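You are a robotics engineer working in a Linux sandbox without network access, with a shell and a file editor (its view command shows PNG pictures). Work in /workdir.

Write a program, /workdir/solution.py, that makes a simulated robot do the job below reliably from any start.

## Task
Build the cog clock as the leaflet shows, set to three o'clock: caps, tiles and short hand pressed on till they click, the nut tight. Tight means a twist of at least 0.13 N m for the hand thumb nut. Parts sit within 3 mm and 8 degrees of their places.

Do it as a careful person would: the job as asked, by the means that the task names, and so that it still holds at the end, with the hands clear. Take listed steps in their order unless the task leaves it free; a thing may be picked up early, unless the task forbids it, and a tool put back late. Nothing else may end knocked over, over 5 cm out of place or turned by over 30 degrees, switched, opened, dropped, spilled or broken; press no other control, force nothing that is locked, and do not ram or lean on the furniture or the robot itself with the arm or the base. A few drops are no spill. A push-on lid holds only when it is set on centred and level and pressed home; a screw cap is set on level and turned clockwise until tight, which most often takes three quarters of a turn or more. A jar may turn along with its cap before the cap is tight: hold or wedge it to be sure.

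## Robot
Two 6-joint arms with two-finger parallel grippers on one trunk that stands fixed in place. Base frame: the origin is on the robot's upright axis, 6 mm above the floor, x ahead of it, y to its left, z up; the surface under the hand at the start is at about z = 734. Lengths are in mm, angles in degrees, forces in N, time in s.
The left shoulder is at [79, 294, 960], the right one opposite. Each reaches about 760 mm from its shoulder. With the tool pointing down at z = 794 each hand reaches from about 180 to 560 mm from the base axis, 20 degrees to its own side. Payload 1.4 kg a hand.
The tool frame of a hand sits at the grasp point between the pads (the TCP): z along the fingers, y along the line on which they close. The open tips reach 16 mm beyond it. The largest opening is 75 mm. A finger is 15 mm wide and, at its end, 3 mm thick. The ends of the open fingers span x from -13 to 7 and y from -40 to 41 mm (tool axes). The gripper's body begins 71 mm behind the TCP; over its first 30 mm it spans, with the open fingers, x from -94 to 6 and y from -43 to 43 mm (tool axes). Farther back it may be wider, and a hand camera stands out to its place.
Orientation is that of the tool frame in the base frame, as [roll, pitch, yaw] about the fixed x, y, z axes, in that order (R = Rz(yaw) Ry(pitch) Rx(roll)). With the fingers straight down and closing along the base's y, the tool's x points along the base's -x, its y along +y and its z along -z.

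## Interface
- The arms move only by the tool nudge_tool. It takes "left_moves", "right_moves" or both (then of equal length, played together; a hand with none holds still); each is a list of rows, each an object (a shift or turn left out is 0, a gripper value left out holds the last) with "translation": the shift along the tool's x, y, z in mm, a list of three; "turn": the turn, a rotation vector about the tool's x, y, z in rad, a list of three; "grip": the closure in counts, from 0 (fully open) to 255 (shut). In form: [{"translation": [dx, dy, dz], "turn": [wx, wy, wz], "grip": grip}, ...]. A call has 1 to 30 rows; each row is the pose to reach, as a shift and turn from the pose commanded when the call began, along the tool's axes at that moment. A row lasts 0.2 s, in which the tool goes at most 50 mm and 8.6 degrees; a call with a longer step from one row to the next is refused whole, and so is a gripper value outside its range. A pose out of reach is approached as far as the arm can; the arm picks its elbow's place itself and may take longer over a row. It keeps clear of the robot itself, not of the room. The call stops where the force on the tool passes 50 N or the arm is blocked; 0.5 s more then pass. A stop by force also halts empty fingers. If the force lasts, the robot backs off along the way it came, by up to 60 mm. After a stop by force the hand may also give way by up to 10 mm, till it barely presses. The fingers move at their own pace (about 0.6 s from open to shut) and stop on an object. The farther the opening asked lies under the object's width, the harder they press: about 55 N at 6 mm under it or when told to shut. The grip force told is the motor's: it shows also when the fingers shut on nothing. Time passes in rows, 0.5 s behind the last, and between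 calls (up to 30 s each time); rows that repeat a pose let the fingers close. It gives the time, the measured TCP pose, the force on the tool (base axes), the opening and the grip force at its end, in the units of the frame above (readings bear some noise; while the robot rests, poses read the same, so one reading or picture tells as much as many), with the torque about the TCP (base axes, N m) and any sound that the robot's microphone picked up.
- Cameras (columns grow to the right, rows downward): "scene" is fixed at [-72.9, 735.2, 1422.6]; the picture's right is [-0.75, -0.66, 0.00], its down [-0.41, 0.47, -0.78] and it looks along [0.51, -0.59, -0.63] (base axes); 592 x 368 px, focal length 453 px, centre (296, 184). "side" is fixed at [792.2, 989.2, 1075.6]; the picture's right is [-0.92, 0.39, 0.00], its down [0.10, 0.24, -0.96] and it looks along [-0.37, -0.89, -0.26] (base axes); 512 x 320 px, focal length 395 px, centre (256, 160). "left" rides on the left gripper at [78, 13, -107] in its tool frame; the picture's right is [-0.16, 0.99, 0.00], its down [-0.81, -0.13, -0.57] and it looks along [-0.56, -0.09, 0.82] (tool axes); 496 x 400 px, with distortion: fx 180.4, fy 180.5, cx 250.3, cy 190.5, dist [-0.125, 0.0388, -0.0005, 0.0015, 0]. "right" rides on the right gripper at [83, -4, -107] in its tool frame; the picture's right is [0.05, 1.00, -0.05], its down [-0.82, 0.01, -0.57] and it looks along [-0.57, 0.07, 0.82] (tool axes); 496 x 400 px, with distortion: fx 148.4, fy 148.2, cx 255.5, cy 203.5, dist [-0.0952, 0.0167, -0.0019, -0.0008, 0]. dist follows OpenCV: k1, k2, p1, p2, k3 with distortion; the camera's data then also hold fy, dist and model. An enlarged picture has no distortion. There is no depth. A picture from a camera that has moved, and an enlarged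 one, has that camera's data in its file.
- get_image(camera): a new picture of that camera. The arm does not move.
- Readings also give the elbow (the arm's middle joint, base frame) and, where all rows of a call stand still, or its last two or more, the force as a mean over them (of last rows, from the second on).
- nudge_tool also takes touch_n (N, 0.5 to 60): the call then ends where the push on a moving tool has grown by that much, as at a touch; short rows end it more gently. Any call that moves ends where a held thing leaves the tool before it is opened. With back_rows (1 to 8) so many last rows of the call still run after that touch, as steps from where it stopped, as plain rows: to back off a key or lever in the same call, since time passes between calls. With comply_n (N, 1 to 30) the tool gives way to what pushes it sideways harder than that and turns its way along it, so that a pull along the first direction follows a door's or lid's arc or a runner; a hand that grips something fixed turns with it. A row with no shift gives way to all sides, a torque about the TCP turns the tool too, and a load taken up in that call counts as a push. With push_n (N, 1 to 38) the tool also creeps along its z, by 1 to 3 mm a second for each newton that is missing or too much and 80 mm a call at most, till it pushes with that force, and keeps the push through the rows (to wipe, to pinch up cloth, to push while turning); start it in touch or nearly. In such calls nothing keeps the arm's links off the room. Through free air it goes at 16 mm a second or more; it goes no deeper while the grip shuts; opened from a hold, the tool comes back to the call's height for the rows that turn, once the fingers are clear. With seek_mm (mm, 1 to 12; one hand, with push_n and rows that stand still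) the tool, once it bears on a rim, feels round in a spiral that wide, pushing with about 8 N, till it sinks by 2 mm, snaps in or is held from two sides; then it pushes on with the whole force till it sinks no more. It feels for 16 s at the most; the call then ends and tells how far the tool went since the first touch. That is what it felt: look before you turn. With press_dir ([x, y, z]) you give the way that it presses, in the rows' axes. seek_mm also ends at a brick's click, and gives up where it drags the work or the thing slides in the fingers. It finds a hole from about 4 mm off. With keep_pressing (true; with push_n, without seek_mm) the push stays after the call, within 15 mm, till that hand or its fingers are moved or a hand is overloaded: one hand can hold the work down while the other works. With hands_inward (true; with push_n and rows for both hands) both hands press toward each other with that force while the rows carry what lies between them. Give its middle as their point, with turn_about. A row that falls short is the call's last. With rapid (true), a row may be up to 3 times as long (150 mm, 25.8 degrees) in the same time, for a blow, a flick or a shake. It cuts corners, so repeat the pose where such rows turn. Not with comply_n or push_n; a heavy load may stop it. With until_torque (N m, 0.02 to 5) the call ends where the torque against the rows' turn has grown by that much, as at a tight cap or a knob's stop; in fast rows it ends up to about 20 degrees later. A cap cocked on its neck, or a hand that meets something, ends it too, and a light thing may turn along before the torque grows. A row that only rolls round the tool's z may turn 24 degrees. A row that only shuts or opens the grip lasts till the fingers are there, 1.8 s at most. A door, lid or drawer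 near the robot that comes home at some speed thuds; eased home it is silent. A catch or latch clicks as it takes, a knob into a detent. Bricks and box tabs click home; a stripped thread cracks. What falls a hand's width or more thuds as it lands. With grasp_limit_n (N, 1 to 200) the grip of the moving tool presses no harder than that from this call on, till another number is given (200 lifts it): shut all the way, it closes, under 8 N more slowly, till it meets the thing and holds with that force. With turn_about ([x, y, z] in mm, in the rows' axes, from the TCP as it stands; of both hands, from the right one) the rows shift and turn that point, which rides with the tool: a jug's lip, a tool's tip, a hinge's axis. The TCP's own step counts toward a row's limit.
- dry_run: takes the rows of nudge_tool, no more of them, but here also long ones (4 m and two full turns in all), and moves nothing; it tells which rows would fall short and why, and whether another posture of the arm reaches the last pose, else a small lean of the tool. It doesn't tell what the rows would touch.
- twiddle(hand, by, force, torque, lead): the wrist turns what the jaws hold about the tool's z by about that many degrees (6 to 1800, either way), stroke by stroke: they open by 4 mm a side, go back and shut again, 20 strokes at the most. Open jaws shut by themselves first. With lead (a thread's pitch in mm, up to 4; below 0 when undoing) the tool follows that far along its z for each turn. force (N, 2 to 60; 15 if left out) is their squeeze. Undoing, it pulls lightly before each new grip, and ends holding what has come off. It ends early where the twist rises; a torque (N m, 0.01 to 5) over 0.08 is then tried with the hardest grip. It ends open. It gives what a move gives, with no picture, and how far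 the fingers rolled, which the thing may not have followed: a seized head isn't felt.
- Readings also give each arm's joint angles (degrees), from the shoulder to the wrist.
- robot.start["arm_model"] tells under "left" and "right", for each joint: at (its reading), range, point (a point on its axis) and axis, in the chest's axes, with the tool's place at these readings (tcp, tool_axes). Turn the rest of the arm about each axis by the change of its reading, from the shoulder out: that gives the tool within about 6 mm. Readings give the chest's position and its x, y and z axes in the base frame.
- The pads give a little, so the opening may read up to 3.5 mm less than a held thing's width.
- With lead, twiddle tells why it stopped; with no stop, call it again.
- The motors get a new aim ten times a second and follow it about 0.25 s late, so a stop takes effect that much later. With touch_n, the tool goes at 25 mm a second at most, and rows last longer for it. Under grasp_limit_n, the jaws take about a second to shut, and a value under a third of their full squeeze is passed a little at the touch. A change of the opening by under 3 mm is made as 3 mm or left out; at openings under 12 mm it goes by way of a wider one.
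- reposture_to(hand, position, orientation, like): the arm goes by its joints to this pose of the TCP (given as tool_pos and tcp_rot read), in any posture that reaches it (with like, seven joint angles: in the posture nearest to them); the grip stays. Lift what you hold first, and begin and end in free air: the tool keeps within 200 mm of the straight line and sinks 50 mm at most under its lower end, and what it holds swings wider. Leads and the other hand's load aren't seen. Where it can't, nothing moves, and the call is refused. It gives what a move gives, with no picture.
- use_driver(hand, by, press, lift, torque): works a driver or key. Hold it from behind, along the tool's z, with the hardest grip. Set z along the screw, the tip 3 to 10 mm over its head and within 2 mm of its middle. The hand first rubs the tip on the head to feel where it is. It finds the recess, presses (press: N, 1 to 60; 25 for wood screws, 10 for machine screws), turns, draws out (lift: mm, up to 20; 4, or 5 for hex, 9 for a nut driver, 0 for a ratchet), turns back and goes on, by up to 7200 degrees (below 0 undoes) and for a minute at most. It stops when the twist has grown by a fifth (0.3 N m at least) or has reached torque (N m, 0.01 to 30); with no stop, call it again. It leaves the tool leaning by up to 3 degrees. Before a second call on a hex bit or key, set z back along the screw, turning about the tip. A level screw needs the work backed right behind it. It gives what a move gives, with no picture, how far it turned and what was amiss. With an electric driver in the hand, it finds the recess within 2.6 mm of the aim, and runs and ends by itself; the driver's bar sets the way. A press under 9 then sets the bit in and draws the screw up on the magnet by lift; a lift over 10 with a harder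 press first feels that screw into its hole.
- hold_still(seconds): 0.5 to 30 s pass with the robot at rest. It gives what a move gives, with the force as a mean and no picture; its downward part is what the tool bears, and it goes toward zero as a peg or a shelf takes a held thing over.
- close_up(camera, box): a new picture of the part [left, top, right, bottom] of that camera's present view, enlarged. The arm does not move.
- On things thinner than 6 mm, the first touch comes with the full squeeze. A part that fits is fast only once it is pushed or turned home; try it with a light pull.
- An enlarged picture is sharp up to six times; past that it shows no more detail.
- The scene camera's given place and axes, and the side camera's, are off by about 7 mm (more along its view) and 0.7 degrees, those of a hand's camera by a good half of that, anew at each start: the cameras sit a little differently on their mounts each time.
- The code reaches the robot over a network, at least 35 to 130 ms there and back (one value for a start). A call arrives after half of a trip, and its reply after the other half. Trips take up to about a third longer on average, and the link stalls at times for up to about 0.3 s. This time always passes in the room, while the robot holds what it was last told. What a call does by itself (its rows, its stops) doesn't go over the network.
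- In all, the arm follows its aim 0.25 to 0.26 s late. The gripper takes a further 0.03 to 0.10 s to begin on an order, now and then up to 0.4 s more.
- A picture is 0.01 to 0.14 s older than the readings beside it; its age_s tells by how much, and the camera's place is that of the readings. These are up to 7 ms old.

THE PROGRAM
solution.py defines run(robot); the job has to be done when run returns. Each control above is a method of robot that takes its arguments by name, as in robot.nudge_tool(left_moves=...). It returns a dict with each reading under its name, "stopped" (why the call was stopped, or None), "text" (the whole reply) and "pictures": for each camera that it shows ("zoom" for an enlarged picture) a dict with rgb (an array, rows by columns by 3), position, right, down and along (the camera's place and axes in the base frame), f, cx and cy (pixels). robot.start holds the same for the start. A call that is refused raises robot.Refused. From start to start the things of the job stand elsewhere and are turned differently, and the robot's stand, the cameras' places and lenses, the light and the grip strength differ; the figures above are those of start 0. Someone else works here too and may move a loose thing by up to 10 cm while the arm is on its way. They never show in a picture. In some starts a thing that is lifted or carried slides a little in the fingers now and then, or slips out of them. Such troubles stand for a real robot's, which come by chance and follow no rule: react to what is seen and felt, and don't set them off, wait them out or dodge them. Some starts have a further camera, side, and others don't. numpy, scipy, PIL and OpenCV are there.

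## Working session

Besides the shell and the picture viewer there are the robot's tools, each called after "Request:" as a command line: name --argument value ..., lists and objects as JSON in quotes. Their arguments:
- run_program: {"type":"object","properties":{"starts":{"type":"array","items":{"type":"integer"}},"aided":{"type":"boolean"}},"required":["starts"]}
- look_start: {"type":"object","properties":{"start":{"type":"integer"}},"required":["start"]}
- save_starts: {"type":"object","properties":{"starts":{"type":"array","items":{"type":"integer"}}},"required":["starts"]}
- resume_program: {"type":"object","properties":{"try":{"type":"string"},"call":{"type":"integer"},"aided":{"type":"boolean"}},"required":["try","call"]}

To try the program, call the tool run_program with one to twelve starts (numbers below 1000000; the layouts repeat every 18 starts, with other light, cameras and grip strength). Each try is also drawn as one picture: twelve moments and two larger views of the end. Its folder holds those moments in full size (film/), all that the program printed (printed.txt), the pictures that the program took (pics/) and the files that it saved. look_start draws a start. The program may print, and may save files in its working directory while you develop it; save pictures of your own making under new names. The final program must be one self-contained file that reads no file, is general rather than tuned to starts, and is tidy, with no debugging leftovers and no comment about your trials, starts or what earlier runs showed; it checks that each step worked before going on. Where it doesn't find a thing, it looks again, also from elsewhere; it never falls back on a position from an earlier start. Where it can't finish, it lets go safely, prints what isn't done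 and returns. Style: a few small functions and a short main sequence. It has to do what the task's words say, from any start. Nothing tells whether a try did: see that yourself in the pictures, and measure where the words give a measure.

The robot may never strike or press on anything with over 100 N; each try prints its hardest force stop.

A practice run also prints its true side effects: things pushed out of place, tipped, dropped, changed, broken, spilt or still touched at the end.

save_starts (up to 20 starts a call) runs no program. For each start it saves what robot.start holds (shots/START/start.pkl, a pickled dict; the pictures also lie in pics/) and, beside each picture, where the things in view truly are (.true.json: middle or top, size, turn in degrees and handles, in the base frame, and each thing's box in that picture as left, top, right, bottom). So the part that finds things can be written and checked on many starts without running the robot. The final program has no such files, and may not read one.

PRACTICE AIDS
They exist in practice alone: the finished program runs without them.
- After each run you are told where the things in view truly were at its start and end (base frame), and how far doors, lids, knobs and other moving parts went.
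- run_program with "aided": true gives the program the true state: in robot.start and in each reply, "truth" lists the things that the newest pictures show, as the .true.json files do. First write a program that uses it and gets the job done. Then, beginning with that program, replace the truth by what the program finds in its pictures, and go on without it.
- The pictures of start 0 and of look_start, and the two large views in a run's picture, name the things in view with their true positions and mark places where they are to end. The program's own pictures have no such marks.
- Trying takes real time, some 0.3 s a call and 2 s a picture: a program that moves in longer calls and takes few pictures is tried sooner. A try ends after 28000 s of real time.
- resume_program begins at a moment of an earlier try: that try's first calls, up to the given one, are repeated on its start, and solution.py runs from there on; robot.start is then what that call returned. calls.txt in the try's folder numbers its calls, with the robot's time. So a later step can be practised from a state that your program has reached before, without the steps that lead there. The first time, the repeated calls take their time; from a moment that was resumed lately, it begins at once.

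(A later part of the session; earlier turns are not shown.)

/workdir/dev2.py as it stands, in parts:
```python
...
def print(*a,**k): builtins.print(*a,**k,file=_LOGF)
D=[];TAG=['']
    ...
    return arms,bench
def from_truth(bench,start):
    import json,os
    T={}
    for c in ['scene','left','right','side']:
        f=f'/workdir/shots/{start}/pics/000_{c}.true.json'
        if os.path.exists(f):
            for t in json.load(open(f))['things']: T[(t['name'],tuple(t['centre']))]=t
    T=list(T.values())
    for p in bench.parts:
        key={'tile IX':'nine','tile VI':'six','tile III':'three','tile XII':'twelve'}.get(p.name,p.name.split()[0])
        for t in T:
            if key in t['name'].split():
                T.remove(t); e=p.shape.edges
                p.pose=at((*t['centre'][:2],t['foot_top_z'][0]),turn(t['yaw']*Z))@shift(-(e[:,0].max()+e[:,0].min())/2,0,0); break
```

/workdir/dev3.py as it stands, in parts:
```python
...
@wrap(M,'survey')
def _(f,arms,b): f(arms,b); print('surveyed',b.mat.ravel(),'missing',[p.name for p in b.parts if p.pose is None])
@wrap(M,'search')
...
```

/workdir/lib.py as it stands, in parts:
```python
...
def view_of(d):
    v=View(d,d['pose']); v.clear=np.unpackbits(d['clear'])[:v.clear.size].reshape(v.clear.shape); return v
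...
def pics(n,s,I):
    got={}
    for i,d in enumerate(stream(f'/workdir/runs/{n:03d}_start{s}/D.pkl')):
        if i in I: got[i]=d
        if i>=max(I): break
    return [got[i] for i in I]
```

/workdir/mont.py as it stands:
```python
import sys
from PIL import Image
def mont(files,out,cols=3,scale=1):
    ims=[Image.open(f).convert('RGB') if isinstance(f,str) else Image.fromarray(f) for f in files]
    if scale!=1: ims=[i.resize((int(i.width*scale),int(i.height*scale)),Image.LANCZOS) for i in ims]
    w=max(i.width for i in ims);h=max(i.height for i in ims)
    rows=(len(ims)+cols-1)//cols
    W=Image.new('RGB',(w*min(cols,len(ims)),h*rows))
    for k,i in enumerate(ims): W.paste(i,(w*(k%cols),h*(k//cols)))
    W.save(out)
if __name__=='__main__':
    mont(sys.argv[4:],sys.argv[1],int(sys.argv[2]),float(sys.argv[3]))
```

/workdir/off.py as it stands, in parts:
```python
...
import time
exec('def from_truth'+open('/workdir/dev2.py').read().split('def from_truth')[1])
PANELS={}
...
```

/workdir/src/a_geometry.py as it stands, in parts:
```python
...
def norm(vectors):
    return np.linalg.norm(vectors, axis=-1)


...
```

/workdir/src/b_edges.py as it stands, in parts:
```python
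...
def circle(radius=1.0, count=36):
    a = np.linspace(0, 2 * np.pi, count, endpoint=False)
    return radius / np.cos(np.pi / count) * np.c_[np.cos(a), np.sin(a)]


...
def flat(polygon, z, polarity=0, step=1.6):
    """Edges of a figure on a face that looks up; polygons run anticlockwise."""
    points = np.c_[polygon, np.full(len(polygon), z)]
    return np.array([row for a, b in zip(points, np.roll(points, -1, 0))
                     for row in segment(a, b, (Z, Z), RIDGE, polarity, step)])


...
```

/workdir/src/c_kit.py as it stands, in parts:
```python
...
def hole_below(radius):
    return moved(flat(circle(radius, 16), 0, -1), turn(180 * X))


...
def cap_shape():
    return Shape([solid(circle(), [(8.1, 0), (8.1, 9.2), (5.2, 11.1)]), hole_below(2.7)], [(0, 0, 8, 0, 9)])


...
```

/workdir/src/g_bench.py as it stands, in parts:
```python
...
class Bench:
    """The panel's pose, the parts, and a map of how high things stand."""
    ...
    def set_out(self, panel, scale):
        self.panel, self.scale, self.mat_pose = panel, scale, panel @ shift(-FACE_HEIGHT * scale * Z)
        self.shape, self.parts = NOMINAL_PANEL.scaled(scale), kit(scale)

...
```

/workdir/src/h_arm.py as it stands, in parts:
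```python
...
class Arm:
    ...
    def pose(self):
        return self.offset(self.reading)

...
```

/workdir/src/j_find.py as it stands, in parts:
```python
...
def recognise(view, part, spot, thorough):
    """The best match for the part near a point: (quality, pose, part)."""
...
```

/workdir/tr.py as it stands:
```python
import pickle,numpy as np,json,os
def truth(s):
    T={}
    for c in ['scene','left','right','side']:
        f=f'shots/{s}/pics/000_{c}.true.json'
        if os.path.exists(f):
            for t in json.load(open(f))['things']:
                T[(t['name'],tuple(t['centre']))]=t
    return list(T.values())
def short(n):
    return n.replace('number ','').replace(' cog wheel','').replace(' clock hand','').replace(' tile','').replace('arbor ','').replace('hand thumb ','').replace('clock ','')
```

View /workdir/v/a.png

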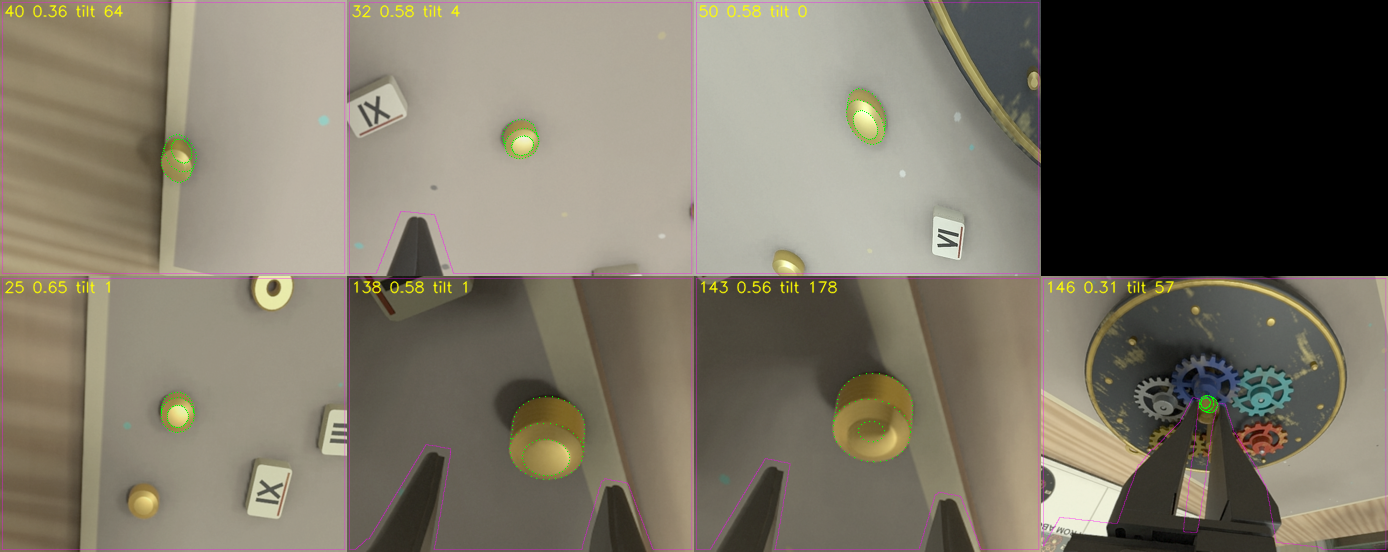

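```bash
cd /workdir && python - <<'E'
s=open('src/c_kit.py').read()
s=s.replace("[(8.1, 0), (8.1, 9.2), (5.2, 11.1)]","[(8, .5), (8, 9), (5, 11)]").replace("flat(circle(radius, 16), 0, -1)","flat(circle(radius, 28), 0, -1)")
open('src/c_kit.py','w').write(s)
E
cat > an15.py <<'E'
from lib import *
import re,sys,time
exec('def from_truth'+open('/workdir/dev2.py').read().split('def from_truth')[1])
run=int(sys.argv[1])
for st in map(int,sys.argv[2:]):
    L=open(f'runs/{run:03d}_start{st}/log.txt').read().split('surveyed')[0]; I=[int(i) for i in re.findall(r'p(\d+) +(?:id|no) ',L)]; D=pics(run,st,I)
    b=Bench(); b.set_out(D[0]['panel'],D[0]['scale']); from_truth(b,st); T=[];F=[]; t=time.time()
    for i,d in zip(I,D):
        v=view_of(d); c=d['centre']; tr=min([x for x in b.parts if x.pose is not None],key=lambda x:norm(x.pose[:2,3]-c[:2]))
        if norm(tr.pose[:2,3]-c[:2])<28: T.append('%s(%d):%d/%d'%(tr.name.replace('tile ','').split()[0],i,*[100*recognise(v,tr,c,k)[0] for k in (0,1)]))
        else: F.append([i]+[int(100*recognise(v,b.parts[k],c,1)[0]) for k in (6,10,13)])
    F=np.array(F); print(st,'%.0fs'%(time.time()-t),*T); print('  false',[F[np.argsort(-F[:,k])[:4]][:,[0,k]].tolist() for k in (1,2,3)])
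E
(python an15.py 18 1 5 > /tmp/a.txt & python an15.py 18 8 9 > /tmp/b.txt; wait; cat /tmp/a.txt /tmp/b.txt)
```

```text
1 51s XII(25):73/73 III(29):69/69 IX(30):67/67 cap(32):60/60 cap(40):39/36 long(46):55/55 VI(47):67/67 cap(50):56/56 short(53):64/64 nut(55):59/59 blue(62):57/57 teal(63):57/57 copper(64):50/51 silver(66):58/58 red(68):49/49 gold(70):57/57
  false [[[33, 27], [67, 27], [35, 24], [80, 21]], [[74, 29], [59, 27], [35, 24], [31, 23]], [[35, 27], [28, 19], [49, 15], [71, 15]]]
5 41s cap(25):62/62 nut(27):47/47 XII(28):17/45 cap(30):61/49 IX(31):66/66 III(32):62/65 VI(34):63/63 long(39):61/61 cap(45):68/68 short(46):63/63 blue(55):50/58 teal(56):57/57 copper(59):59/59 gold(60):56/56 blue(63):57/57 red(64):56/56
  false [[[26, 25], [38, 25], [68, 25], [48, 24]], [[72, 39], [71, 37], [67, 34], [47, 29]], [[67, 17], [70, 16], [35, 15], [33, 15]]]
8 58s XII(25):64/71 cap(28):25/37 nut(29):49/49 short(31):60/60 IX(33):64/64 cap(37):47/38 VI(40):13/13 III(44):57/57 long(48):21/61 cap(52):63/63 copper(59):55/58 teal(68):56/56 gold(69):57/57 blue(70):52/52 red(73):55/55 silver(82):53/53
  false [[[42, 28], [27, 25], [55, 25], [34, 24]], [[43, 50], [35, 46], [86, 38], [80, 29]], [[66, 25], [34, 19], [56, 17], [27, 17]]]
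9 53s IX(25):69/72 XII(26):63/64 VI(29):17/63 nut(30):51/51 long(36):56/56 cap(44):65/65 III(46):63/63 short(47):58/58 cap(52):61/61 teal(59):24/51 teal(60):26/51 blue(61):56/56 silver(62):50/50 copper(65):37/55 red(66):48/48 gold(68):53/53
  false [[[32, 41], [84, 41], [28, 26], [54, 25]], [[34, 28], [75, 26], [74, 26], [35, 24]], [[72, 22], [84, 20], [64, 18], [34, 17]]]
```

```bash
cd /workdir && wc -l src/*.py dev3.py lib.py && cat src/a_geometry.py src/b_edges.py src/c_kit.py
```

```text
   70 src/a_geometry.py
   91 src/b_edges.py
   88 src/c_kit.py
  201 src/d_view.py
   72 src/e_linkage.py
   47 src/f_hand.py
  106 src/g_bench.py
  184 src/h_arm.py
   92 src/i_calibrate.py
  122 src/j_find.py
  104 src/k_plan.py
  280 src/l_handle.py
  115 dev3.py
   43 lib.py
 1615 total
"""Builds the cog clock: finds each part by its edges, then steers it onto its pin by sight and touch."""
import itertools
import re

import cv2
import numpy as np
from scipy.optimize import least_squares
from scipy.spatial.transform import Rotation

X, Y, Z = np.eye(3)


# ---------------------------------------------------------------- poses (4 x 4, mm and degrees)

def shift(*offset):
    pose = np.eye(4)
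    pose[:3, 3] = np.ravel(offset)
    return pose


def turn(vector):
    pose = np.eye(4)
    pose[:3, :3] = cv2.Rodrigues(np.radians(vector))[0]
    return pose


def turn_of(pose):
    return Rotation.from_matrix(pose[:3, :3]).as_rotvec(degrees=True)


def at(position, attitude):
    pose = np.eye(4)
    pose[:3, :3], pose[:3, 3] = attitude[:3, :3], position
    return pose


def inverse(pose):
    return at(-pose[:3, :3].T @ pose[:3, 3], pose.T)


def apply(pose, points):
    return np.asarray(points, float) @ pose[:3, :3].T + pose[:3, 3]


def norm(vectors):
    return np.linalg.norm(vectors, axis=-1)


def unit(vectors):
    return vectors / (norm(vectors)[..., None] + 1e-12)


def angle(a, b):
    return np.degrees(np.arccos(np.clip(unit(a) @ unit(b), -1, 1)))


def tilt(pose):
    return angle(pose[:3, 2], Z)


def level(pose):
    return at(pose[:3, 3], swing(pose[:3, 2], Z) @ pose)


def swing(a, b):
    """The shortest turn that takes direction a to direction b."""
    axis = np.cross(a, b)
    return turn(unit(axis if norm(axis) > 1e-9 else np.cross(a, [.6, .7, .4])) * angle(a, b))


# ---------------------------------------------------------------- shapes as tables of edge points

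# A row holds: point, tangent, the normals of the two faces that meet there, kind, and polarity
# (1 where the picture is brighter on the left of the tangent, -1 where darker, 0 where it may be either).
RIDGE, GROOVE, OUTLINE = 0, 1, 2


def circle(radius=1.0, count=36):
    a = np.linspace(0, 2 * np.pi, count, endpoint=False)
    return radius / np.cos(np.pi / count) * np.c_[np.cos(a), np.sin(a)]


def rounded_box(length, width, radius):
    a = np.radians([q * 90 + d for q in range(4) for d in (0, 30, 60, 90)])
    corners = np.repeat([[1, 1], [-1, 1], [-1, -1], [1, -1]], 4, axis=0)
    return corners * [length / 2 - radius, width / 2 - radius] + radius * np.c_[np.cos(a), np.sin(a)]


def segment(a, b, normals, kind, polarity=0, step=1.6):
    count = max(1, round(norm(b - a) / step))
    return [[*(a + (b - a) * (i + .5) / count), *unit(b - a), *normals[0], *normals[1], kind, polarity]
            for i in range(count)]


def flat(polygon, z, polarity=0, step=1.6):
    """Edges of a figure on a face that looks up; polygons run anticlockwise."""
    points = np.c_[polygon, np.full(len(polygon), z)]
    return np.array([row for a, b in zip(points, np.roll(points, -1, 0))
                     for row in segment(a, b, (Z, Z), RIDGE, polarity, step)])


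def loft(sections, stands=False):
    """Edges of a body given by its sections, (polygon, height) from the foot up."""
    rings = np.array([np.c_[polygon, np.full(len(polygon), z)] for polygon, z in sections])
    after = np.roll(rings, -1, 1)
    walls = unit(np.cross((after - rings)[:-1], np.diff(rings, axis=0)))
    lid = np.tile(Z, (1, rings.shape[1], 1))
    faces = np.concatenate([lid if stands else -lid, walls, lid])
    rows = []
    for level, i in np.ndindex(rings.shape[:2]):
        kind = GROOVE if stands and level == 0 else RIDGE
        rows += segment(rings[level, i], after[level, i], faces[level:level + 2, i], kind)
        if level:
            rows += segment(rings[level - 1, i], rings[level, i], walls[level - 1, [i - 1, i]], OUTLINE)
    return np.array(rows)


def solid(polygon, profile, stands=False):
    return loft([(np.multiply(polygon, factor), z) for factor, z in profile], stands)


def moved(edges, pose):
    edges = edges.copy()
    edges[:, :12] = (edges[:, :12].reshape(-1, 3) @ pose[:3, :3].T).reshape(-1, 12)
    edges[:, :3] += pose[:3, 3]
    return edges


def behind(points, eye, posts):
    """Which points are hidden from the eye by upright cylinders (x, y, radius, foot, top)."""
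    hidden = np.zeros(len(points), bool)
    ray = eye - points + 1e-9
    for x, y, radius, foot, top in posts:
        ends = (np.array([[foot + .2], [top - .2]]) - points[:, 2]) / ray[:, 2]
        first, last = np.clip(ends.min(0), 0, 1), np.clip(ends.max(0), 0, 1)
        offset = points[:, :2] - [x, y]
        nearest = np.clip(-(offset * ray[:, :2]).sum(1) / norm(ray[:, :2]) ** 2, first, last)
        hidden |= (last > first) & (norm(offset + nearest[:, None] * ray[:, :2]) < radius - .2)
    return hidden


class Shape:
    def __init__(self, edges, posts=()):
        self.edges, self.posts = np.vstack(edges), list(posts)

    def scaled(self, factor):
        return Shape([self.edges * np.r_[[factor] * 3, np.ones(11)]], np.multiply(self.posts, factor))

    def turned_part(self, radius):
        """The edges within the radius that look the same however the shape is turned about its axis."""
        out = norm(self.edges[:, :2])
        return Shape([self.edges[(abs((self.edges[:, :2] * self.edges[:, 3:5]).sum(1)) < .15 * out) & (out < radius)]])

    def visible(self, eye):
        e = self.edges
        view = eye - e[:, :3]
        one, two = (view * e[:, 6:9]).sum(1) > 0, (view * e[:, 9:12]).sum(1) > 0
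        e = e[np.choose(e[:, 12].astype(int), [one | two, one & two, one != two])]
        return e[~behind(e[:, :3], eye, self.posts)]


# ---------------------------------------------------------------- the kit, at its nominal size

FACE_HEIGHT, PANEL_RADIUS, MAT_THICKNESS, MAT_BORDER = 28, 120, 11, 8


def polar(radius, angles):
    return np.c_[radius * np.cos(angles), radius * np.sin(angles)]


def on_dial(hour, radius, height=0):
    """A place in the panel's frame: z up from its face, y toward twelve o'clock."""
    return shift(radius * np.sin(hour * np.pi / 6), radius * np.cos(hour * np.pi / 6), height)


def panel_shape():
    def pin(radius, foot, top):
        return solid(circle(1, 12), [(radius, foot), (radius, top - 1.2), (radius - 1.2, top)], True)

    edges = [flat(circle(114, 120), 0, -1, 9), flat(circle(118, 120), 0, 1, 9), pin(2, 57, 64.6),
             solid(circle(1, 24), [(7, 0), (7, 40)], True), solid(circle(1, 18), [(4.5, 40), (4.5, 47.5)], True)]
    posts = [(0, 0, 7, 0, 40), (0, 0, 4.5, 40, 56), (0, 0, 2, 56, 65)]
    for hour in range(12):
        if hour % 3:
            edges.append(moved(flat(circle(3, 12), 0, 1), on_dial(hour, 100)))
        else:
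            edges.append(moved(pin(2.5, 0, 5.8), on_dial(hour, 98)))
            posts.append((*on_dial(hour, 98)[:2, 3], 2.5, 0, 5))
    for hour in range(0, 12, 2):
        place, (collar, top) = on_dial(hour, 50), (1, 11) if hour % 4 else (14, 32)
        edges += [moved(flat(circle(6, 24), collar, 1), place), moved(pin(2.5, collar, top), place)]
        posts += [(*place[:2, 3], 6, 0, collar), (*place[:2, 3], 2.5, collar, top)]
    return Shape(edges, posts)


def cog_shape(teeth, spokes, radius):
    flanks = 2 * np.pi / teeth * np.add.outer(np.arange(teeth), [-.308, -.141, .141, .308]).ravel()
    edges = [flat(polar(radius - np.tile([4, 0, 0, 4], teeth), flanks), 4, step=3),
             solid(circle(), [(8.9, 4), (8.9, 11.8)], True), flat(circle(2.95, 16), 12.2, -1)]
    half, across = np.pi / spokes, np.linspace(-1, 1, 7)
    for middle in half * np.arange(1, 2 * spokes, 2):
        window = [polar(r, middle + steps * (half - 2 / r))
                  for r, steps in ((radius - 9.1, across), (11.6, across[::-2]))]
        edges.append(flat(np.vstack(window), 4, step=2.5))
    return Shape(edges, [(0, 0, radius, 0, 4), (0, 0, 8.9, 4, 12)])


def strokes(lines, width, z):
    boxes = []
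    for a, b in np.array(lines, float):
        side = unit(b - a)[::-1] * [width / 2, -width / 2]
        boxes.append(np.float32([a + side, b + side, b - side, a - side]))
    edges = np.vstack([flat(box, z, -1) for box in boxes])
    return edges[[all(cv2.pointPolygonTest(box, tuple(p), True) < .05 for box in boxes) for p in edges[:, :2]]]


def hole_below(radius):
    return moved(flat(circle(radius, 28), 0, -1), turn(180 * X))


def tile_shape(numeral, length):
    letters = {"I": (3.6, [(0, 0)]), "V": (9, [(0, -3.35), (0, 3.35)]), "X": (9, [(-3.7, 3.7), (3.7, -3.7)])}
    x, lines = -sum(letters[letter][0] for letter in numeral) / 2, []
    for width, legs in map(letters.get, numeral):
        lines += [[(x + width / 2 + foot, -6), (x + width / 2 + head, 6)] for foot, head in legs]
        x += width
    underline = [[(1.9 - length / 2, -7.4), (length / 2 - 1.9, -7.4)]]
    return Shape([solid(rounded_box(length, 18, 2), [(1, 0), (1, 10)]), hole_below(2.7),
                  strokes(lines, 2.06, 10.4), strokes(underline, 1.28, 10.4)],
                 [(k * (length / 2 - 9), 0, 9, 0, 10) for k in (-1, 1)])


def hand_shape(length, neck, spade, height, hole):
    half = [(neck + 7, spade), (neck, 1.8), (8, 2.8), (-8, 3.5), (-16, 4.1)]
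    outline = np.array([(length, 0)] + half + [(x, -y) for x, y in half[::-1]])
    blade = [(x, 0, 1.5, 0, 2) for x in np.arange(-14, length - 2, 6)]
    return Shape([solid(outline, [(1, 0), (1, 2)]), solid(circle(), [(9, 0), (9, height)]), flat(hole, height, -1, 1)],
                 [(0, 0, 9, -1, height)] + blade)


def cap_shape():
    return Shape([solid(circle(), [(8, .5), (8, 9), (5, 11)]), hole_below(2.7)], [(0, 0, 8, 0, 9)])


def nut_shape():
    return Shape([solid(circle(), [(8.6, .8), (8.6, 9.2), (7.8, 10)]), flat(circle(3.05, 16), 10),
                  flat(circle(2.3, 16), 9.3, -1), hole_below(2.5)], [(0, 0, 8.6, .8, 9.2)])
```

```bash
cd /workdir && cat src/d_view.py src/e_linkage.py src/f_hand.py src/g_bench.py
```

```text
# ---------------------------------------------------------------- matching shapes to a picture

SPINS = np.array([turn(by * Z) for by in range(0, 360, 2)])


def camera_pose(picture):
    u, _, v = np.linalg.svd(np.column_stack([picture["right"], picture["down"], picture["along"]]))
    return at(picture["position"], u @ v)


def edge_features(image):
    """Four channels: the doubled direction of colour edges, and the direction in which it gets brighter."""
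    image = cv2.GaussianBlur(image, (0, 0), .7)
    light = cv2.GaussianBlur(image.mean(2), (0, 0), 2)[..., None] + 15
    gx, gy = (cv2.Scharr(image, -1, *order) / (32 * light) for order in ((1, 0), (0, 1)))
    doubled = np.dstack([(gx * gx - gy * gy).sum(2), 2 * (gx * gy).sum(2)])
    rising = np.dstack([gx.mean(2), gy.mean(2)])
    floor = .03 ** 2 + .25 * cv2.dilate(norm(doubled), np.ones((5, 5)))
    return np.dstack([doubled / (norm(doubled) + floor)[..., None],
                      rising / np.sqrt(norm(rising) ** 2 + floor / 1.5)[..., None]])


def edge_codes(normals, polarity):
    nx, ny = normals.T
    either = polarity == 0
    return np.c_[either * (nx * nx - ny * ny), either * 2 * nx * ny, polarity * nx, polarity * ny]


def sample(image, pixels):
    grid = pixels.reshape(len(pixels), -1, 2).astype(np.float32)
    values = cv2.remap(image, grid, None, cv2.INTER_LINEAR, borderMode=cv2.BORDER_REPLICATE)
    return values.reshape(pixels.shape[:-1] + image.shape[2:])


class View:
    """An enlarged picture, with the camera's pose and a mask of what is clear of the robot's fingers."""

    def __init__(self, picture, pose):
        self.image = picture["rgb"].astype(np.float32)
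        self.smooth = cv2.GaussianBlur(self.image, (0, 0), .8)
        self.focal, self.centre = picture["f"], np.array([picture["cx"], picture["cy"]]) - .5
        self.pose = pose
        self.clear = np.pad(np.ones(np.subtract(self.image.shape[:2], 6), np.uint8), 3)
        self.cache = {}

    def project(self, points):
        local = apply(inverse(self.pose), points)
        return local[..., :2] / np.maximum(local[..., 2:], 1) * self.focal + self.centre

    def rays(self, pixels):
        flat_rays = (np.asarray(pixels) - self.centre) / self.focal
        return np.concatenate([flat_rays, np.ones_like(flat_rays[..., :1])], -1) @ self.pose[:3, :3].T

    def on_level(self, pixels, height):
        rays, eye = self.rays(pixels), self.pose[:3, 3]
        return eye + rays * (height - eye[2]) / np.minimum(rays[..., 2:], -1e-3)

    def depth(self, point):
        return (point - self.pose[:3, 3]) @ self.pose[:3, 2]

    def cover(self, corners):
        hull = cv2.convexHull(np.clip(self.project(corners), -2e4, 2e4).astype(np.int32))
        cv2.fillConvexPoly(self.clear, hull, 0)
        self.cache = {}

    def features(self, shrink, blur):
        if (shrink, blur) not in self.cache:
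            image, clear = (cv2.resize(layer, None, fx=1 / shrink, fy=1 / shrink, interpolation=cv2.INTER_AREA)
                            for layer in (self.image, self.clear))
            features = edge_features(image) * clear[..., None]
            self.cache[shrink, blur] = cv2.GaussianBlur(features, (0, 0), blur) if blur else features
        return self.cache[shrink, blur]

    def edges(self, shape, pose, masked=True):
        """The shape's edge points in sight: place, pixel, normal in the picture and polarity."""
        rows = shape.visible(apply(inverse(pose), self.pose[:3, 3]))
        points = apply(pose, rows[:, :3])
        pixels = self.project(points)
        along = unit(self.project(apply(pose, rows[:, :3] + .01 * rows[:, 3:6])) - pixels)
        keep = sample(self.clear, pixels) > 0 if masked and len(rows) else slice(None)
        return points[keep], pixels[keep], (along[:, ::-1] * [1, -1])[keep], rows[keep, 13]

    def quality(self, shape, pose):
        """How well edges of all directions bear the pose out: about 0 by chance, 0.5 for a good match."""
        _, pixels, normals, polarity = self.edges(shape, pose)
        if len(pixels) < 12:
            return 0.
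        shrink = int(np.clip(round(self.focal / self.depth(pose[:3, 3]) / 2.2), 1, 5))
        borne = (sample(self.features(shrink, 0), (pixels + .5) / shrink - .5) * edge_codes(normals, polarity)).sum(1)
        weights = (normals @ circle(1, 12).T) ** 4
        by_direction = borne @ weights / (weights.sum(0) + 3)
        in_sight = len(pixels) / len(self.edges(shape, pose, masked=False)[0])
        return (by_direction.min() + borne.mean()) / 2 * min(in_sight / .55, 1)

    def slide(self, shape, pose, reach, grain):
        """Slides the shape across the line of sight, up to reach mm in steps of grain mm: [(score, pose), ...]."""
        depth = self.depth(pose[:3, 3])
        shrink = max(1, round(grain * self.focal / depth))
        features = self.features(shrink, .8)
        _, pixels, normals, polarity = self.edges(shape, pose, masked=False)
        cells = np.round((pixels + .5) / shrink - .5).astype(int)
        room = int(reach * self.focal / depth / shrink) + 1
        size = np.array(features.shape[1::-1])
        keep = ((cells > -room) & (cells < size + room - 1)).all(1)
        if depth < 20 or not keep.any():
            return [(0., pose)]
        low, high = cells[keep].min(0), cells[keep].max(0) + 1
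        stamp = np.zeros((*(high - low)[::-1], 4), np.float32)
        np.add.at(stamp, tuple((cells[keep] - low).T[::-1]), edge_codes(normals, polarity)[keep])
        window = cv2.warpAffine(features, np.c_[np.eye(2), room - low], tuple(map(int, high - low + 2 * room)))
        scores = cv2.matchTemplate(window, stamp, cv2.TM_CCORR).T / (len(cells) + 10)
        peaks = sorted(np.argwhere(scores == cv2.dilate(scores, np.ones((3, 3)))), key=lambda p: -scores[tuple(p)])
        return [(scores[tuple(peak)], shift(self.pose[:3, :2] @ (peak - room) * shrink * depth / self.focal) @ pose)
                for peak in peaks[:4]]

    def spin(self, shape, pose):
        """The pose, turned about the shape's own axis to where it matches best."""
        rows = shape.edges[shape.edges[:, 11] > .99]
        ends = [self.project(apply(pose, points @ SPINS[:, :3, :3].transpose(0, 2, 1)))
                for points in (rows[:, :3], rows[:, :3] + .01 * rows[:, 3:6])]
        normals = (unit(ends[1] - ends[0])[..., ::-1] * [1, -1]).reshape(-1, 2)
        shrink = max(1, round(.7 * self.focal / self.depth(pose[:3, 3])))
        seen = sample(self.features(shrink, .8), (ends[0] + .5) / shrink - .5)
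        scores = (seen * edge_codes(normals, np.tile(rows[:, 13], len(SPINS))).reshape(seen.shape)).sum((1, 2))
        return pose @ SPINS[scores.argmax()]

    def offsets(self, shape, pose, reach):
        """Distances (px) from the shape's edges to the picture's, their weights and their slopes by the pose."""
        points, pixels, normals, polarity = self.edges(shape, pose)
        if len(points) == 0:
            return np.zeros(0), np.zeros(0), np.zeros((0, 6))
        steps = np.arange(-reach - 1, reach + 1.01, .5)
        lines = pixels[:, None] + steps[:, None] * normals[:, None]
        along = normals[:, None, ::-1] * [1.2, -1.2]
        profile = sum(sample(self.smooth, lines + k * along) for k in (-1, 0, 1)) / 3
        change, steps = profile[:, 2:] - profile[:, :-2], steps[1:-1]
        strength = norm(change) / (profile.mean((1, 2))[:, None] + 20) * (change.sum(2) * polarity[:, None] >= 0)
        before, here, after = strength[:, :-2], strength[:, 1:-1], strength[:, 2:]
        merit = ((here > before) & (here >= after)) * np.sqrt(here) * np.exp(-(steps[1:-1] / reach) ** 2)
        best = np.arange(len(points)), merit.argmax(1)
        found = merit[best] > 0
        bend = np.minimum(before[best] - 2 * here[best] + after[best], -1e-9)
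        offset = steps[1:-1][best[1]] + found * .25 * (before[best] - after[best]) / bend
        weight = found * np.clip(here[best] / .1, 0, 1) / (1 + (2 * offset / reach) ** 2) ** 2
        local = apply(inverse(self.pose), points)
        slope = np.c_[normals, -(normals * local[:, :2]).sum(1) / local[:, 2]] * self.focal / local[:, 2:]
        slope = slope @ self.pose[:3, :3].T
        return offset, weight, np.c_[np.radians(np.cross(points - pose[:3, 3], slope)), slope]


def fit(views, shape, pose, doubt=(8, 10), reaches=(8, 5, 3, 2), expected=None):
    """Draws the shape onto the pictures' edges; doubt is how far off it may be expected (degrees, mm)."""
    expected = pose if expected is None else expected
    prior = np.repeat(doubt, 3) ** -2.
    for reach in reaches:
        for _ in range(5):
            offset, weight, slope = map(np.concatenate, zip(*(view.offsets(shape, pose, reach) for view in views)))
            weight = weight * 2 / reach ** 2
            back = np.r_[turn_of(expected @ inverse(pose)), expected[:3, 3] - pose[:3, 3]]
            step = np.linalg.solve(slope.T @ (slope * weight[:, None]) + np.diag(prior),
                                   slope.T @ (weight * offset) + prior * back)
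            pose = at(pose[:3, 3] + step[3:], turn(step[:3]) @ pose)
            if np.all(abs(slope @ step) < reach / 15):
                break
    return pose


def match(view, shape, guesses, reach, doubt=(8, 10), grain=.8, tries=3):
    """The best fit near any of the guessed poses: (quality, pose)."""
    slid = sorted((hit for guess in guesses for hit in view.slide(shape, guess, reach, grain)), key=lambda hit: -hit[0])
    fitted = [fit([view], shape, pose, doubt) for _, pose in slid[:tries]]
    return max(((view.quality(shape, pose), pose) for pose in fitted), key=lambda hit: hit[0])


def fit_rim(view, pose, radius, span):
    """Moves a rough pose of the panel so that its brass rim lies on the ring that the picture shows."""
    a, radii = np.radians(np.arange(0, 360, 3)), radius + np.arange(-span, span, .7)
    pixels = view.project(apply(pose, radii[:, None] * np.c_[np.cos(a), np.sin(a), 0 * a][:, None]))
    colour = np.log(sample(view.smooth, pixels) + 10)
    rise = colour[:, 4:] - colour[:, :-4]
    brass = np.clip(rise[..., 0], 0, 1) * (rise[..., 0] - rise[..., 2]) * sample(view.clear, pixels[:, 2:-2])
    rows = np.flatnonzero(brass.max(1) > .03)
    if len(rows) < 20:
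        return pose
    columns, a = brass[rows].argmax(1) + 2, a[rows]
    waves = np.c_[1 + 0 * a, np.cos(a), np.sin(a), np.cos(2 * a), np.sin(2 * a)]
    draws = np.random.default_rng(0).integers(len(rows), size=(300, 6))
    ovals = (np.linalg.pinv(waves[draws]) @ radii[columns][draws][..., None])[..., 0]
    close = abs(ovals @ waves.T - radii[columns]) < 2
    rays, eye = view.rays(pixels[rows, columns][close[close.sum(1).argmax()]]), view.pose[:3, 3]

    def misfit(change):
        back = inverse(pose @ at(change[3:], turn(change[:3])))
        origin, directions = apply(back, eye), rays @ back[:3, :3].T
        hits = origin - directions * origin[2] / directions[:, 2:]
        return np.r_[norm(hits) - radius, change * np.repeat([.15, .02], 3)]

    change = least_squares(misfit, np.zeros(6), loss="soft_l1").x
    return pose @ at(change[3:], turn(change[:3]))


# ---------------------------------------------------------------- the arms

DOWN = np.diag([-1., 1, -1, 1])


def tool_attitude(heading, lean=0):
    """Fingers down, the camera on the side away from the heading; lean tips the fingers along the heading."""
    return turn(heading * Z) @ turn(-lean * Y) @ DOWN


class Linkage:
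    """Forward and inverse kinematics of an arm's six joints."""

    HOME = np.array([0., 0, 90, 90, 90, 0])

    def __init__(self, model, chest):
        used = [0, 1, 3, 4, 5, 6]
        self.low, self.high = np.array(model["range"])[used].T
        self.zero, self.axes = np.array(model["at"])[used], unit(np.array(model["axis"])[used])
        self.points = np.array(model["point"])[used] + chest
        attitude = Rotation.from_matrix(np.transpose(model["tool_axes"])).as_matrix()
        self.tool = at(np.add(model["tcp"], chest), attitude)
        links = self.links(self.HOME)
        self.points = np.array([apply(link, point) for link, point in zip(links, self.points)])
        self.axes = np.array([link[:3, :3] @ axis for link, axis in zip(links, self.axes)]).round()
        self.tool, self.zero = links[-1] @ self.tool, self.HOME
        self.wrist = np.r_[self.points[5, :2], self.points[4, 2], 1]

    def links(self, angles):
        turns = [shift(point) @ turn(axis * change) @ shift(-point)
                 for point, axis, change in zip(self.points, self.axes, angles - self.zero)]
        return list(itertools.accumulate(turns, np.matmul))

    def forward(self, angles):
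        return self.links(angles)[-1] @ self.tool

    def torques(self, angles, point, force):
        """What the joints bear (N m) when the hand pushes with this force at this point."""
        return np.array([link[:3, :3] @ axis @ np.cross(point - apply(link, origin), force) / 1000
                         for link, origin, axis in zip(self.links(angles), self.points, self.axes)])

    def heading(self, point):
        x, y = point[:2] - self.points[0, :2]
        return np.degrees(np.arctan2(y, x))

    def solve(self, poses):
        """Joint angles for a stack of tool poses, and the degrees left to the nearest limit (< 0: out of reach)."""
        base, shoulder, elbow, pitch = self.points[:4]
        change = poses @ inverse(self.tool)
        wrist = (change @ self.wrist)[:, :3] - base
        out = norm(wrist[:, :2])
        heading = np.arctan2(wrist[:, 1], wrist[:, 0]) - (self.wrist[1] - base[1]) / out
        attitude = Rotation.from_rotvec(np.outer(-heading, Z)) * Rotation.from_matrix(change[:, :3, :3])
        slope, sway, roll = attitude.as_euler("YXZ").T

        def planar(vector):
            return vector[0] - 1j * vector[2]

        upper, fore, hand = planar(elbow - shoulder), planar(pitch - elbow), planar(self.wrist[:3] - pitch)
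        span = out - 1j * wrist[:, 2] - planar(shoulder - base) - hand * np.exp(1j * slope)
        cosine = (abs(span) ** 2 - abs(upper) ** 2 - abs(fore) ** 2) / (2 * abs(upper * fore))
        bend = np.arccos(np.clip(cosine, -1, 1))
        fold = bend - np.angle(fore / upper)
        lift = np.angle(span / (upper + fore * np.exp(1j * fold)))
        angles = self.HOME + self.axes.sum(1) * np.degrees(np.c_[heading, lift, fold, slope - lift - fold, sway, roll])
        stretch = np.where(cosine < 1, np.degrees(bend) - 8, -8 - 100 * (cosine - 1))
        return angles, np.minimum(np.minimum(angles - self.low, self.high - angles).min(1), stretch)

    def angles(self, pose):
        return self.solve(pose[None])[0][0]


# ---------------------------------------------------------------- the gripper, in its tool frame

WIDEST, FINGERTIP = 75, 16
PLAY = 12  # how much wider than a part the jaws stand when they come for it or leave it
FINGER = [(-71, -94, 6, 20), (-55, -94, 6, 20), (-45, -58, 6, 20), (-35, -41, 6, 16.8), (-12.6, -26.4, 6, 7.45),
          (14.5, -8.8, 6, 2.54), (16, -7.86, 4.5, 1.54)]  # sections: z, from x, to x, thickness


def finger_sections(opening, side):
    inner = opening / 2 + .2
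    return [(np.array([(back, inner), (front, inner), (front, inner + thick), (back, inner + min(thick, 5))])[::side]
             * [1, side], z) for z, back, front, thick in FINGER]


def fingers_shape(opening):
    edges = np.vstack([loft(finger_sections(opening, side)[3:]) for side in (1, -1)])
    edges[:, 12] = OUTLINE
    return Shape([edges[edges[:, 2] > -34]])


def block(low, high):
    (x0, y0, z0), (x1, y1, z1) = low, high
    return np.array([(x, y, z) for z in (z0, z1) for x, y in ((x0, y0), (x1, y0), (x1, y1), (x0, y1))], float)


def gripper_blocks(opening):
    """The fingers and their housing, as blocks of eight corners."""
    rings = [[np.c_[polygon, [z] * 4] for polygon, z in finger_sections(opening, side)] for side in (1, -1)]
    return [np.vstack(pair) for finger in rings for pair in zip(finger, finger[1:])] + [
        block((-94, -45, -130), (6, 45, -71))]


def skin(corners, step):
    """Points all over the faces of a block."""
    cube = corners[[0, 1, 3, 2, 4, 5, 7, 6]].reshape(2, 2, 2, 3)
    shares = [np.linspace([1, 0], [0, 1], int(norm(np.diff(cube, axis=k)).max() / step) + 2) for k in range(3)]
    points = np.einsum("ai,bj,ck,ijkn->abcn", *shares, cube)
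    return points[np.pad(np.zeros(np.subtract(points.shape[:3], 2), bool), 1, constant_values=True)]


def hand_points(opening, mount):
    camera = apply(mount, block((-15, -15, -33), (15, 15, 0)))
    rod, wrist = block((0, -8, -128), (85, 8, -112)), block((-84, -40, -280), (-4, 40, -130))
    return np.vstack([skin(corners, 4 if corners[:, 2].min() > -40 else 9)
                      for corners in gripper_blocks(opening) + [camera, rod]] + [skin(wrist, 25)])


# ---------------------------------------------------------------- what stands on the bench

NOMINAL_PANEL = panel_shape()


class Part:
    """A piece of the kit. Its frame lies at the foot of its hole; pose is None while its place is not known."""

    def __init__(self, name, kind, shape, seat, pin_top, sides, collar, height, scale):
        self.name, self.kind, self.shape = name, kind, shape.scaled(scale)
        self.seat, self.pin = at(seat[:3, 3] * scale, seat), (pin_top - seat[2, 3]) * scale
        self.sides, self.collar, self.middle = np.multiply(sides, scale), collar * scale, height * scale / 2 * Z
        self.points = self.shape.edges[:, :3]
        self.radius = norm(self.points[:, :2]).max()
        self.hub = self.shape.turned_part(21 if kind == "cog" else 10) if kind in ("cog", "hand") else None
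        self.round = kind in ("cog", "cap", "nut")
        self.clicks = kind in ("cap", "tile") or name == "short hand"
        self.pose, self.trust, self.last_seen, self.done = None, 0, None, False

    def lose(self, pose):
        self.pose, self.trust, self.last_seen = None, 0, apply(pose, self.middle)


def kit(scale):
    """The parts in the leaflet's order, with the sides and heights between which the fingers can take them."""
    cogs = [("teal", 6, 16, 6, 28), ("silver", 2, 24, 4, 27.5), ("copper", 10, 20, 5, 29),
            ("blue", 4, 22, 5, 27), ("red", 8, 14, 3, 26.5), ("gold", 12, 18, 6, 29)]
    tiles = [("IX", 9, 27), ("VI", 6, 24), ("III", 3, 21), ("XII", 12, 30)]
    rows = [(f"{colour} cog", "cog", cog_shape(*form), on_dial(hour, 50, 1 if hour % 4 else 14),
             11 if hour % 4 else 32, (18, 18), 4.5, 12) for colour, hour, *form in cogs]
    rows += [(f"cap at {hour}", "cap", cap_shape(), on_dial(hour, 50, 26), 32, (16, 16), 2.3, 11) for hour in (4, 8, 12)]
    rows += [(f"tile {numeral}", "tile", tile_shape(numeral, length), on_dial(hour, 98), 6, (length, 18), 2.3, 10)
             for numeral, hour, length in tiles]
    rows += [("short hand", "hand", hand_shape(60.3, 36.2, 7, 9, circle(4.9)), shift(0, 0, 40), 65, (18, 18), 2, 9),
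             ("long hand", "hand", hand_shape(86.3, 62.2, 5, 8, rounded_box(8, 5.54, .01)),
              shift(0, 0, 49) @ turn(90 * Z), 65, (18, 18), 1.5, 8),
             ("nut", "nut", nut_shape(), shift(0, 0, 57), 65, (17, 17), 2, 10)]
    return [Part(*row, scale) for row in rows]


class Bench:
    """The panel's pose, the parts, and a map of how high things stand."""

    CELL, CORNER, CELLS = 1.5, np.array([140, -560]), (520, 820)

    def __init__(self):
        self.panel, self.scale, self.shape, self.parts = None, 1., NOMINAL_PANEL, []
        self.mat_pose, self.mat = None, np.array([[-370., -160], [370, 150]])

    def set_out(self, panel, scale):
        self.panel, self.scale, self.mat_pose = panel, scale, panel @ shift(-FACE_HEIGHT * scale * Z)
        self.shape, self.parts = NOMINAL_PANEL.scaled(scale), kit(scale)

    def move_panel(self, pose):
        self.panel = pose
        for part in self.parts:
            if part.done:
                part.pose = pose @ part.seat

    def cells(self, points):
        return np.clip((points[..., :2] - self.CORNER) / self.CELL, 0, np.subtract(self.CELLS, 1)).round().astype(int)

    def local(self, points):
        return (points[..., :2] - self.mat_pose[:2, 3]) @ self.mat_pose[:2, :2]

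    def inset(self, points):
        """How far the points lie within the mat's edge."""
        local = self.local(points)
        return np.minimum(local - self.mat[0], self.mat[1] - local).min(-1)

    def ground(self, points):
        return self.mat_pose[2, 3] - MAT_THICKNESS * (self.inset(points) < 0)

    def dial(self):
        """The panel's shape, as far as the parts on it leave it in sight."""
        posts = [(*apply(part.seat, (x, y, 0))[:2], radius, foot + part.seat[2, 3], top + part.seat[2, 3])
                 for part in self.parts if part.done for x, y, radius, foot, top in part.shape.posts]
        return Shape([self.shape.edges], self.shape.posts + posts)

    def relief(self, margin, without=None):
        """Heights over a grid of the bench, with the leaflet and the robot's shelf, all widened by the margin."""
        if self.panel is None:
            return np.zeros(self.CELLS, np.float32)
        places = np.moveaxis(np.indices(self.CELLS), 0, -1) * self.CELL + self.CORNER
        heights = np.float32(self.ground(places) + np.clip((self.local(places)[..., 1] - 240) * 2.4, 0, 300))
        heights[places[..., 0] < 170] = 895
        for thing, pose in [(self, self.panel)] + [(part, part.pose) for part in self.parts if part is not without]:
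            posts = thing.shape.posts + [(0, 0, PANEL_RADIUS * self.scale, 0, 0)] * (thing is self)
            for x, y, radius, foot, top in posts if pose is not None else []:
                ends = apply(pose, [(x, y, foot), (x, y, top)])
                (i, j), (k, m) = self.cells(ends.mean(0) + [[-radius - 2], [radius + 2]])
                inside = norm(places[i:k, j:m] - ends.mean(0)[:2]) < radius + .5
                summit = ends[:, 2].max() + radius * norm(pose[:2, 2])
                heights[i:k, j:m] = np.maximum(heights[i:k, j:m], inside * summit)
        width = 2 * round(margin / self.CELL) + 1
        return cv2.dilate(heights, cv2.getStructuringElement(cv2.MORPH_ELLIPSE, (width, width)))

    def headroom(self, relief, points, poses):
        """For each of the poses, the least height of the points over the relief."""
        if len(poses) > 100:
            return np.concatenate([self.headroom(relief, points, half) for half in np.array_split(poses, 2)])
        placed = np.float32(points) @ np.float32(poses[:, :3, :3].transpose(0, 2, 1)) + poses[:, None, :3, 3]
        cells = self.cells(placed)
        return (placed[..., 2] - relief[cells[..., 0], cells[..., 1]]).min(1)
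```

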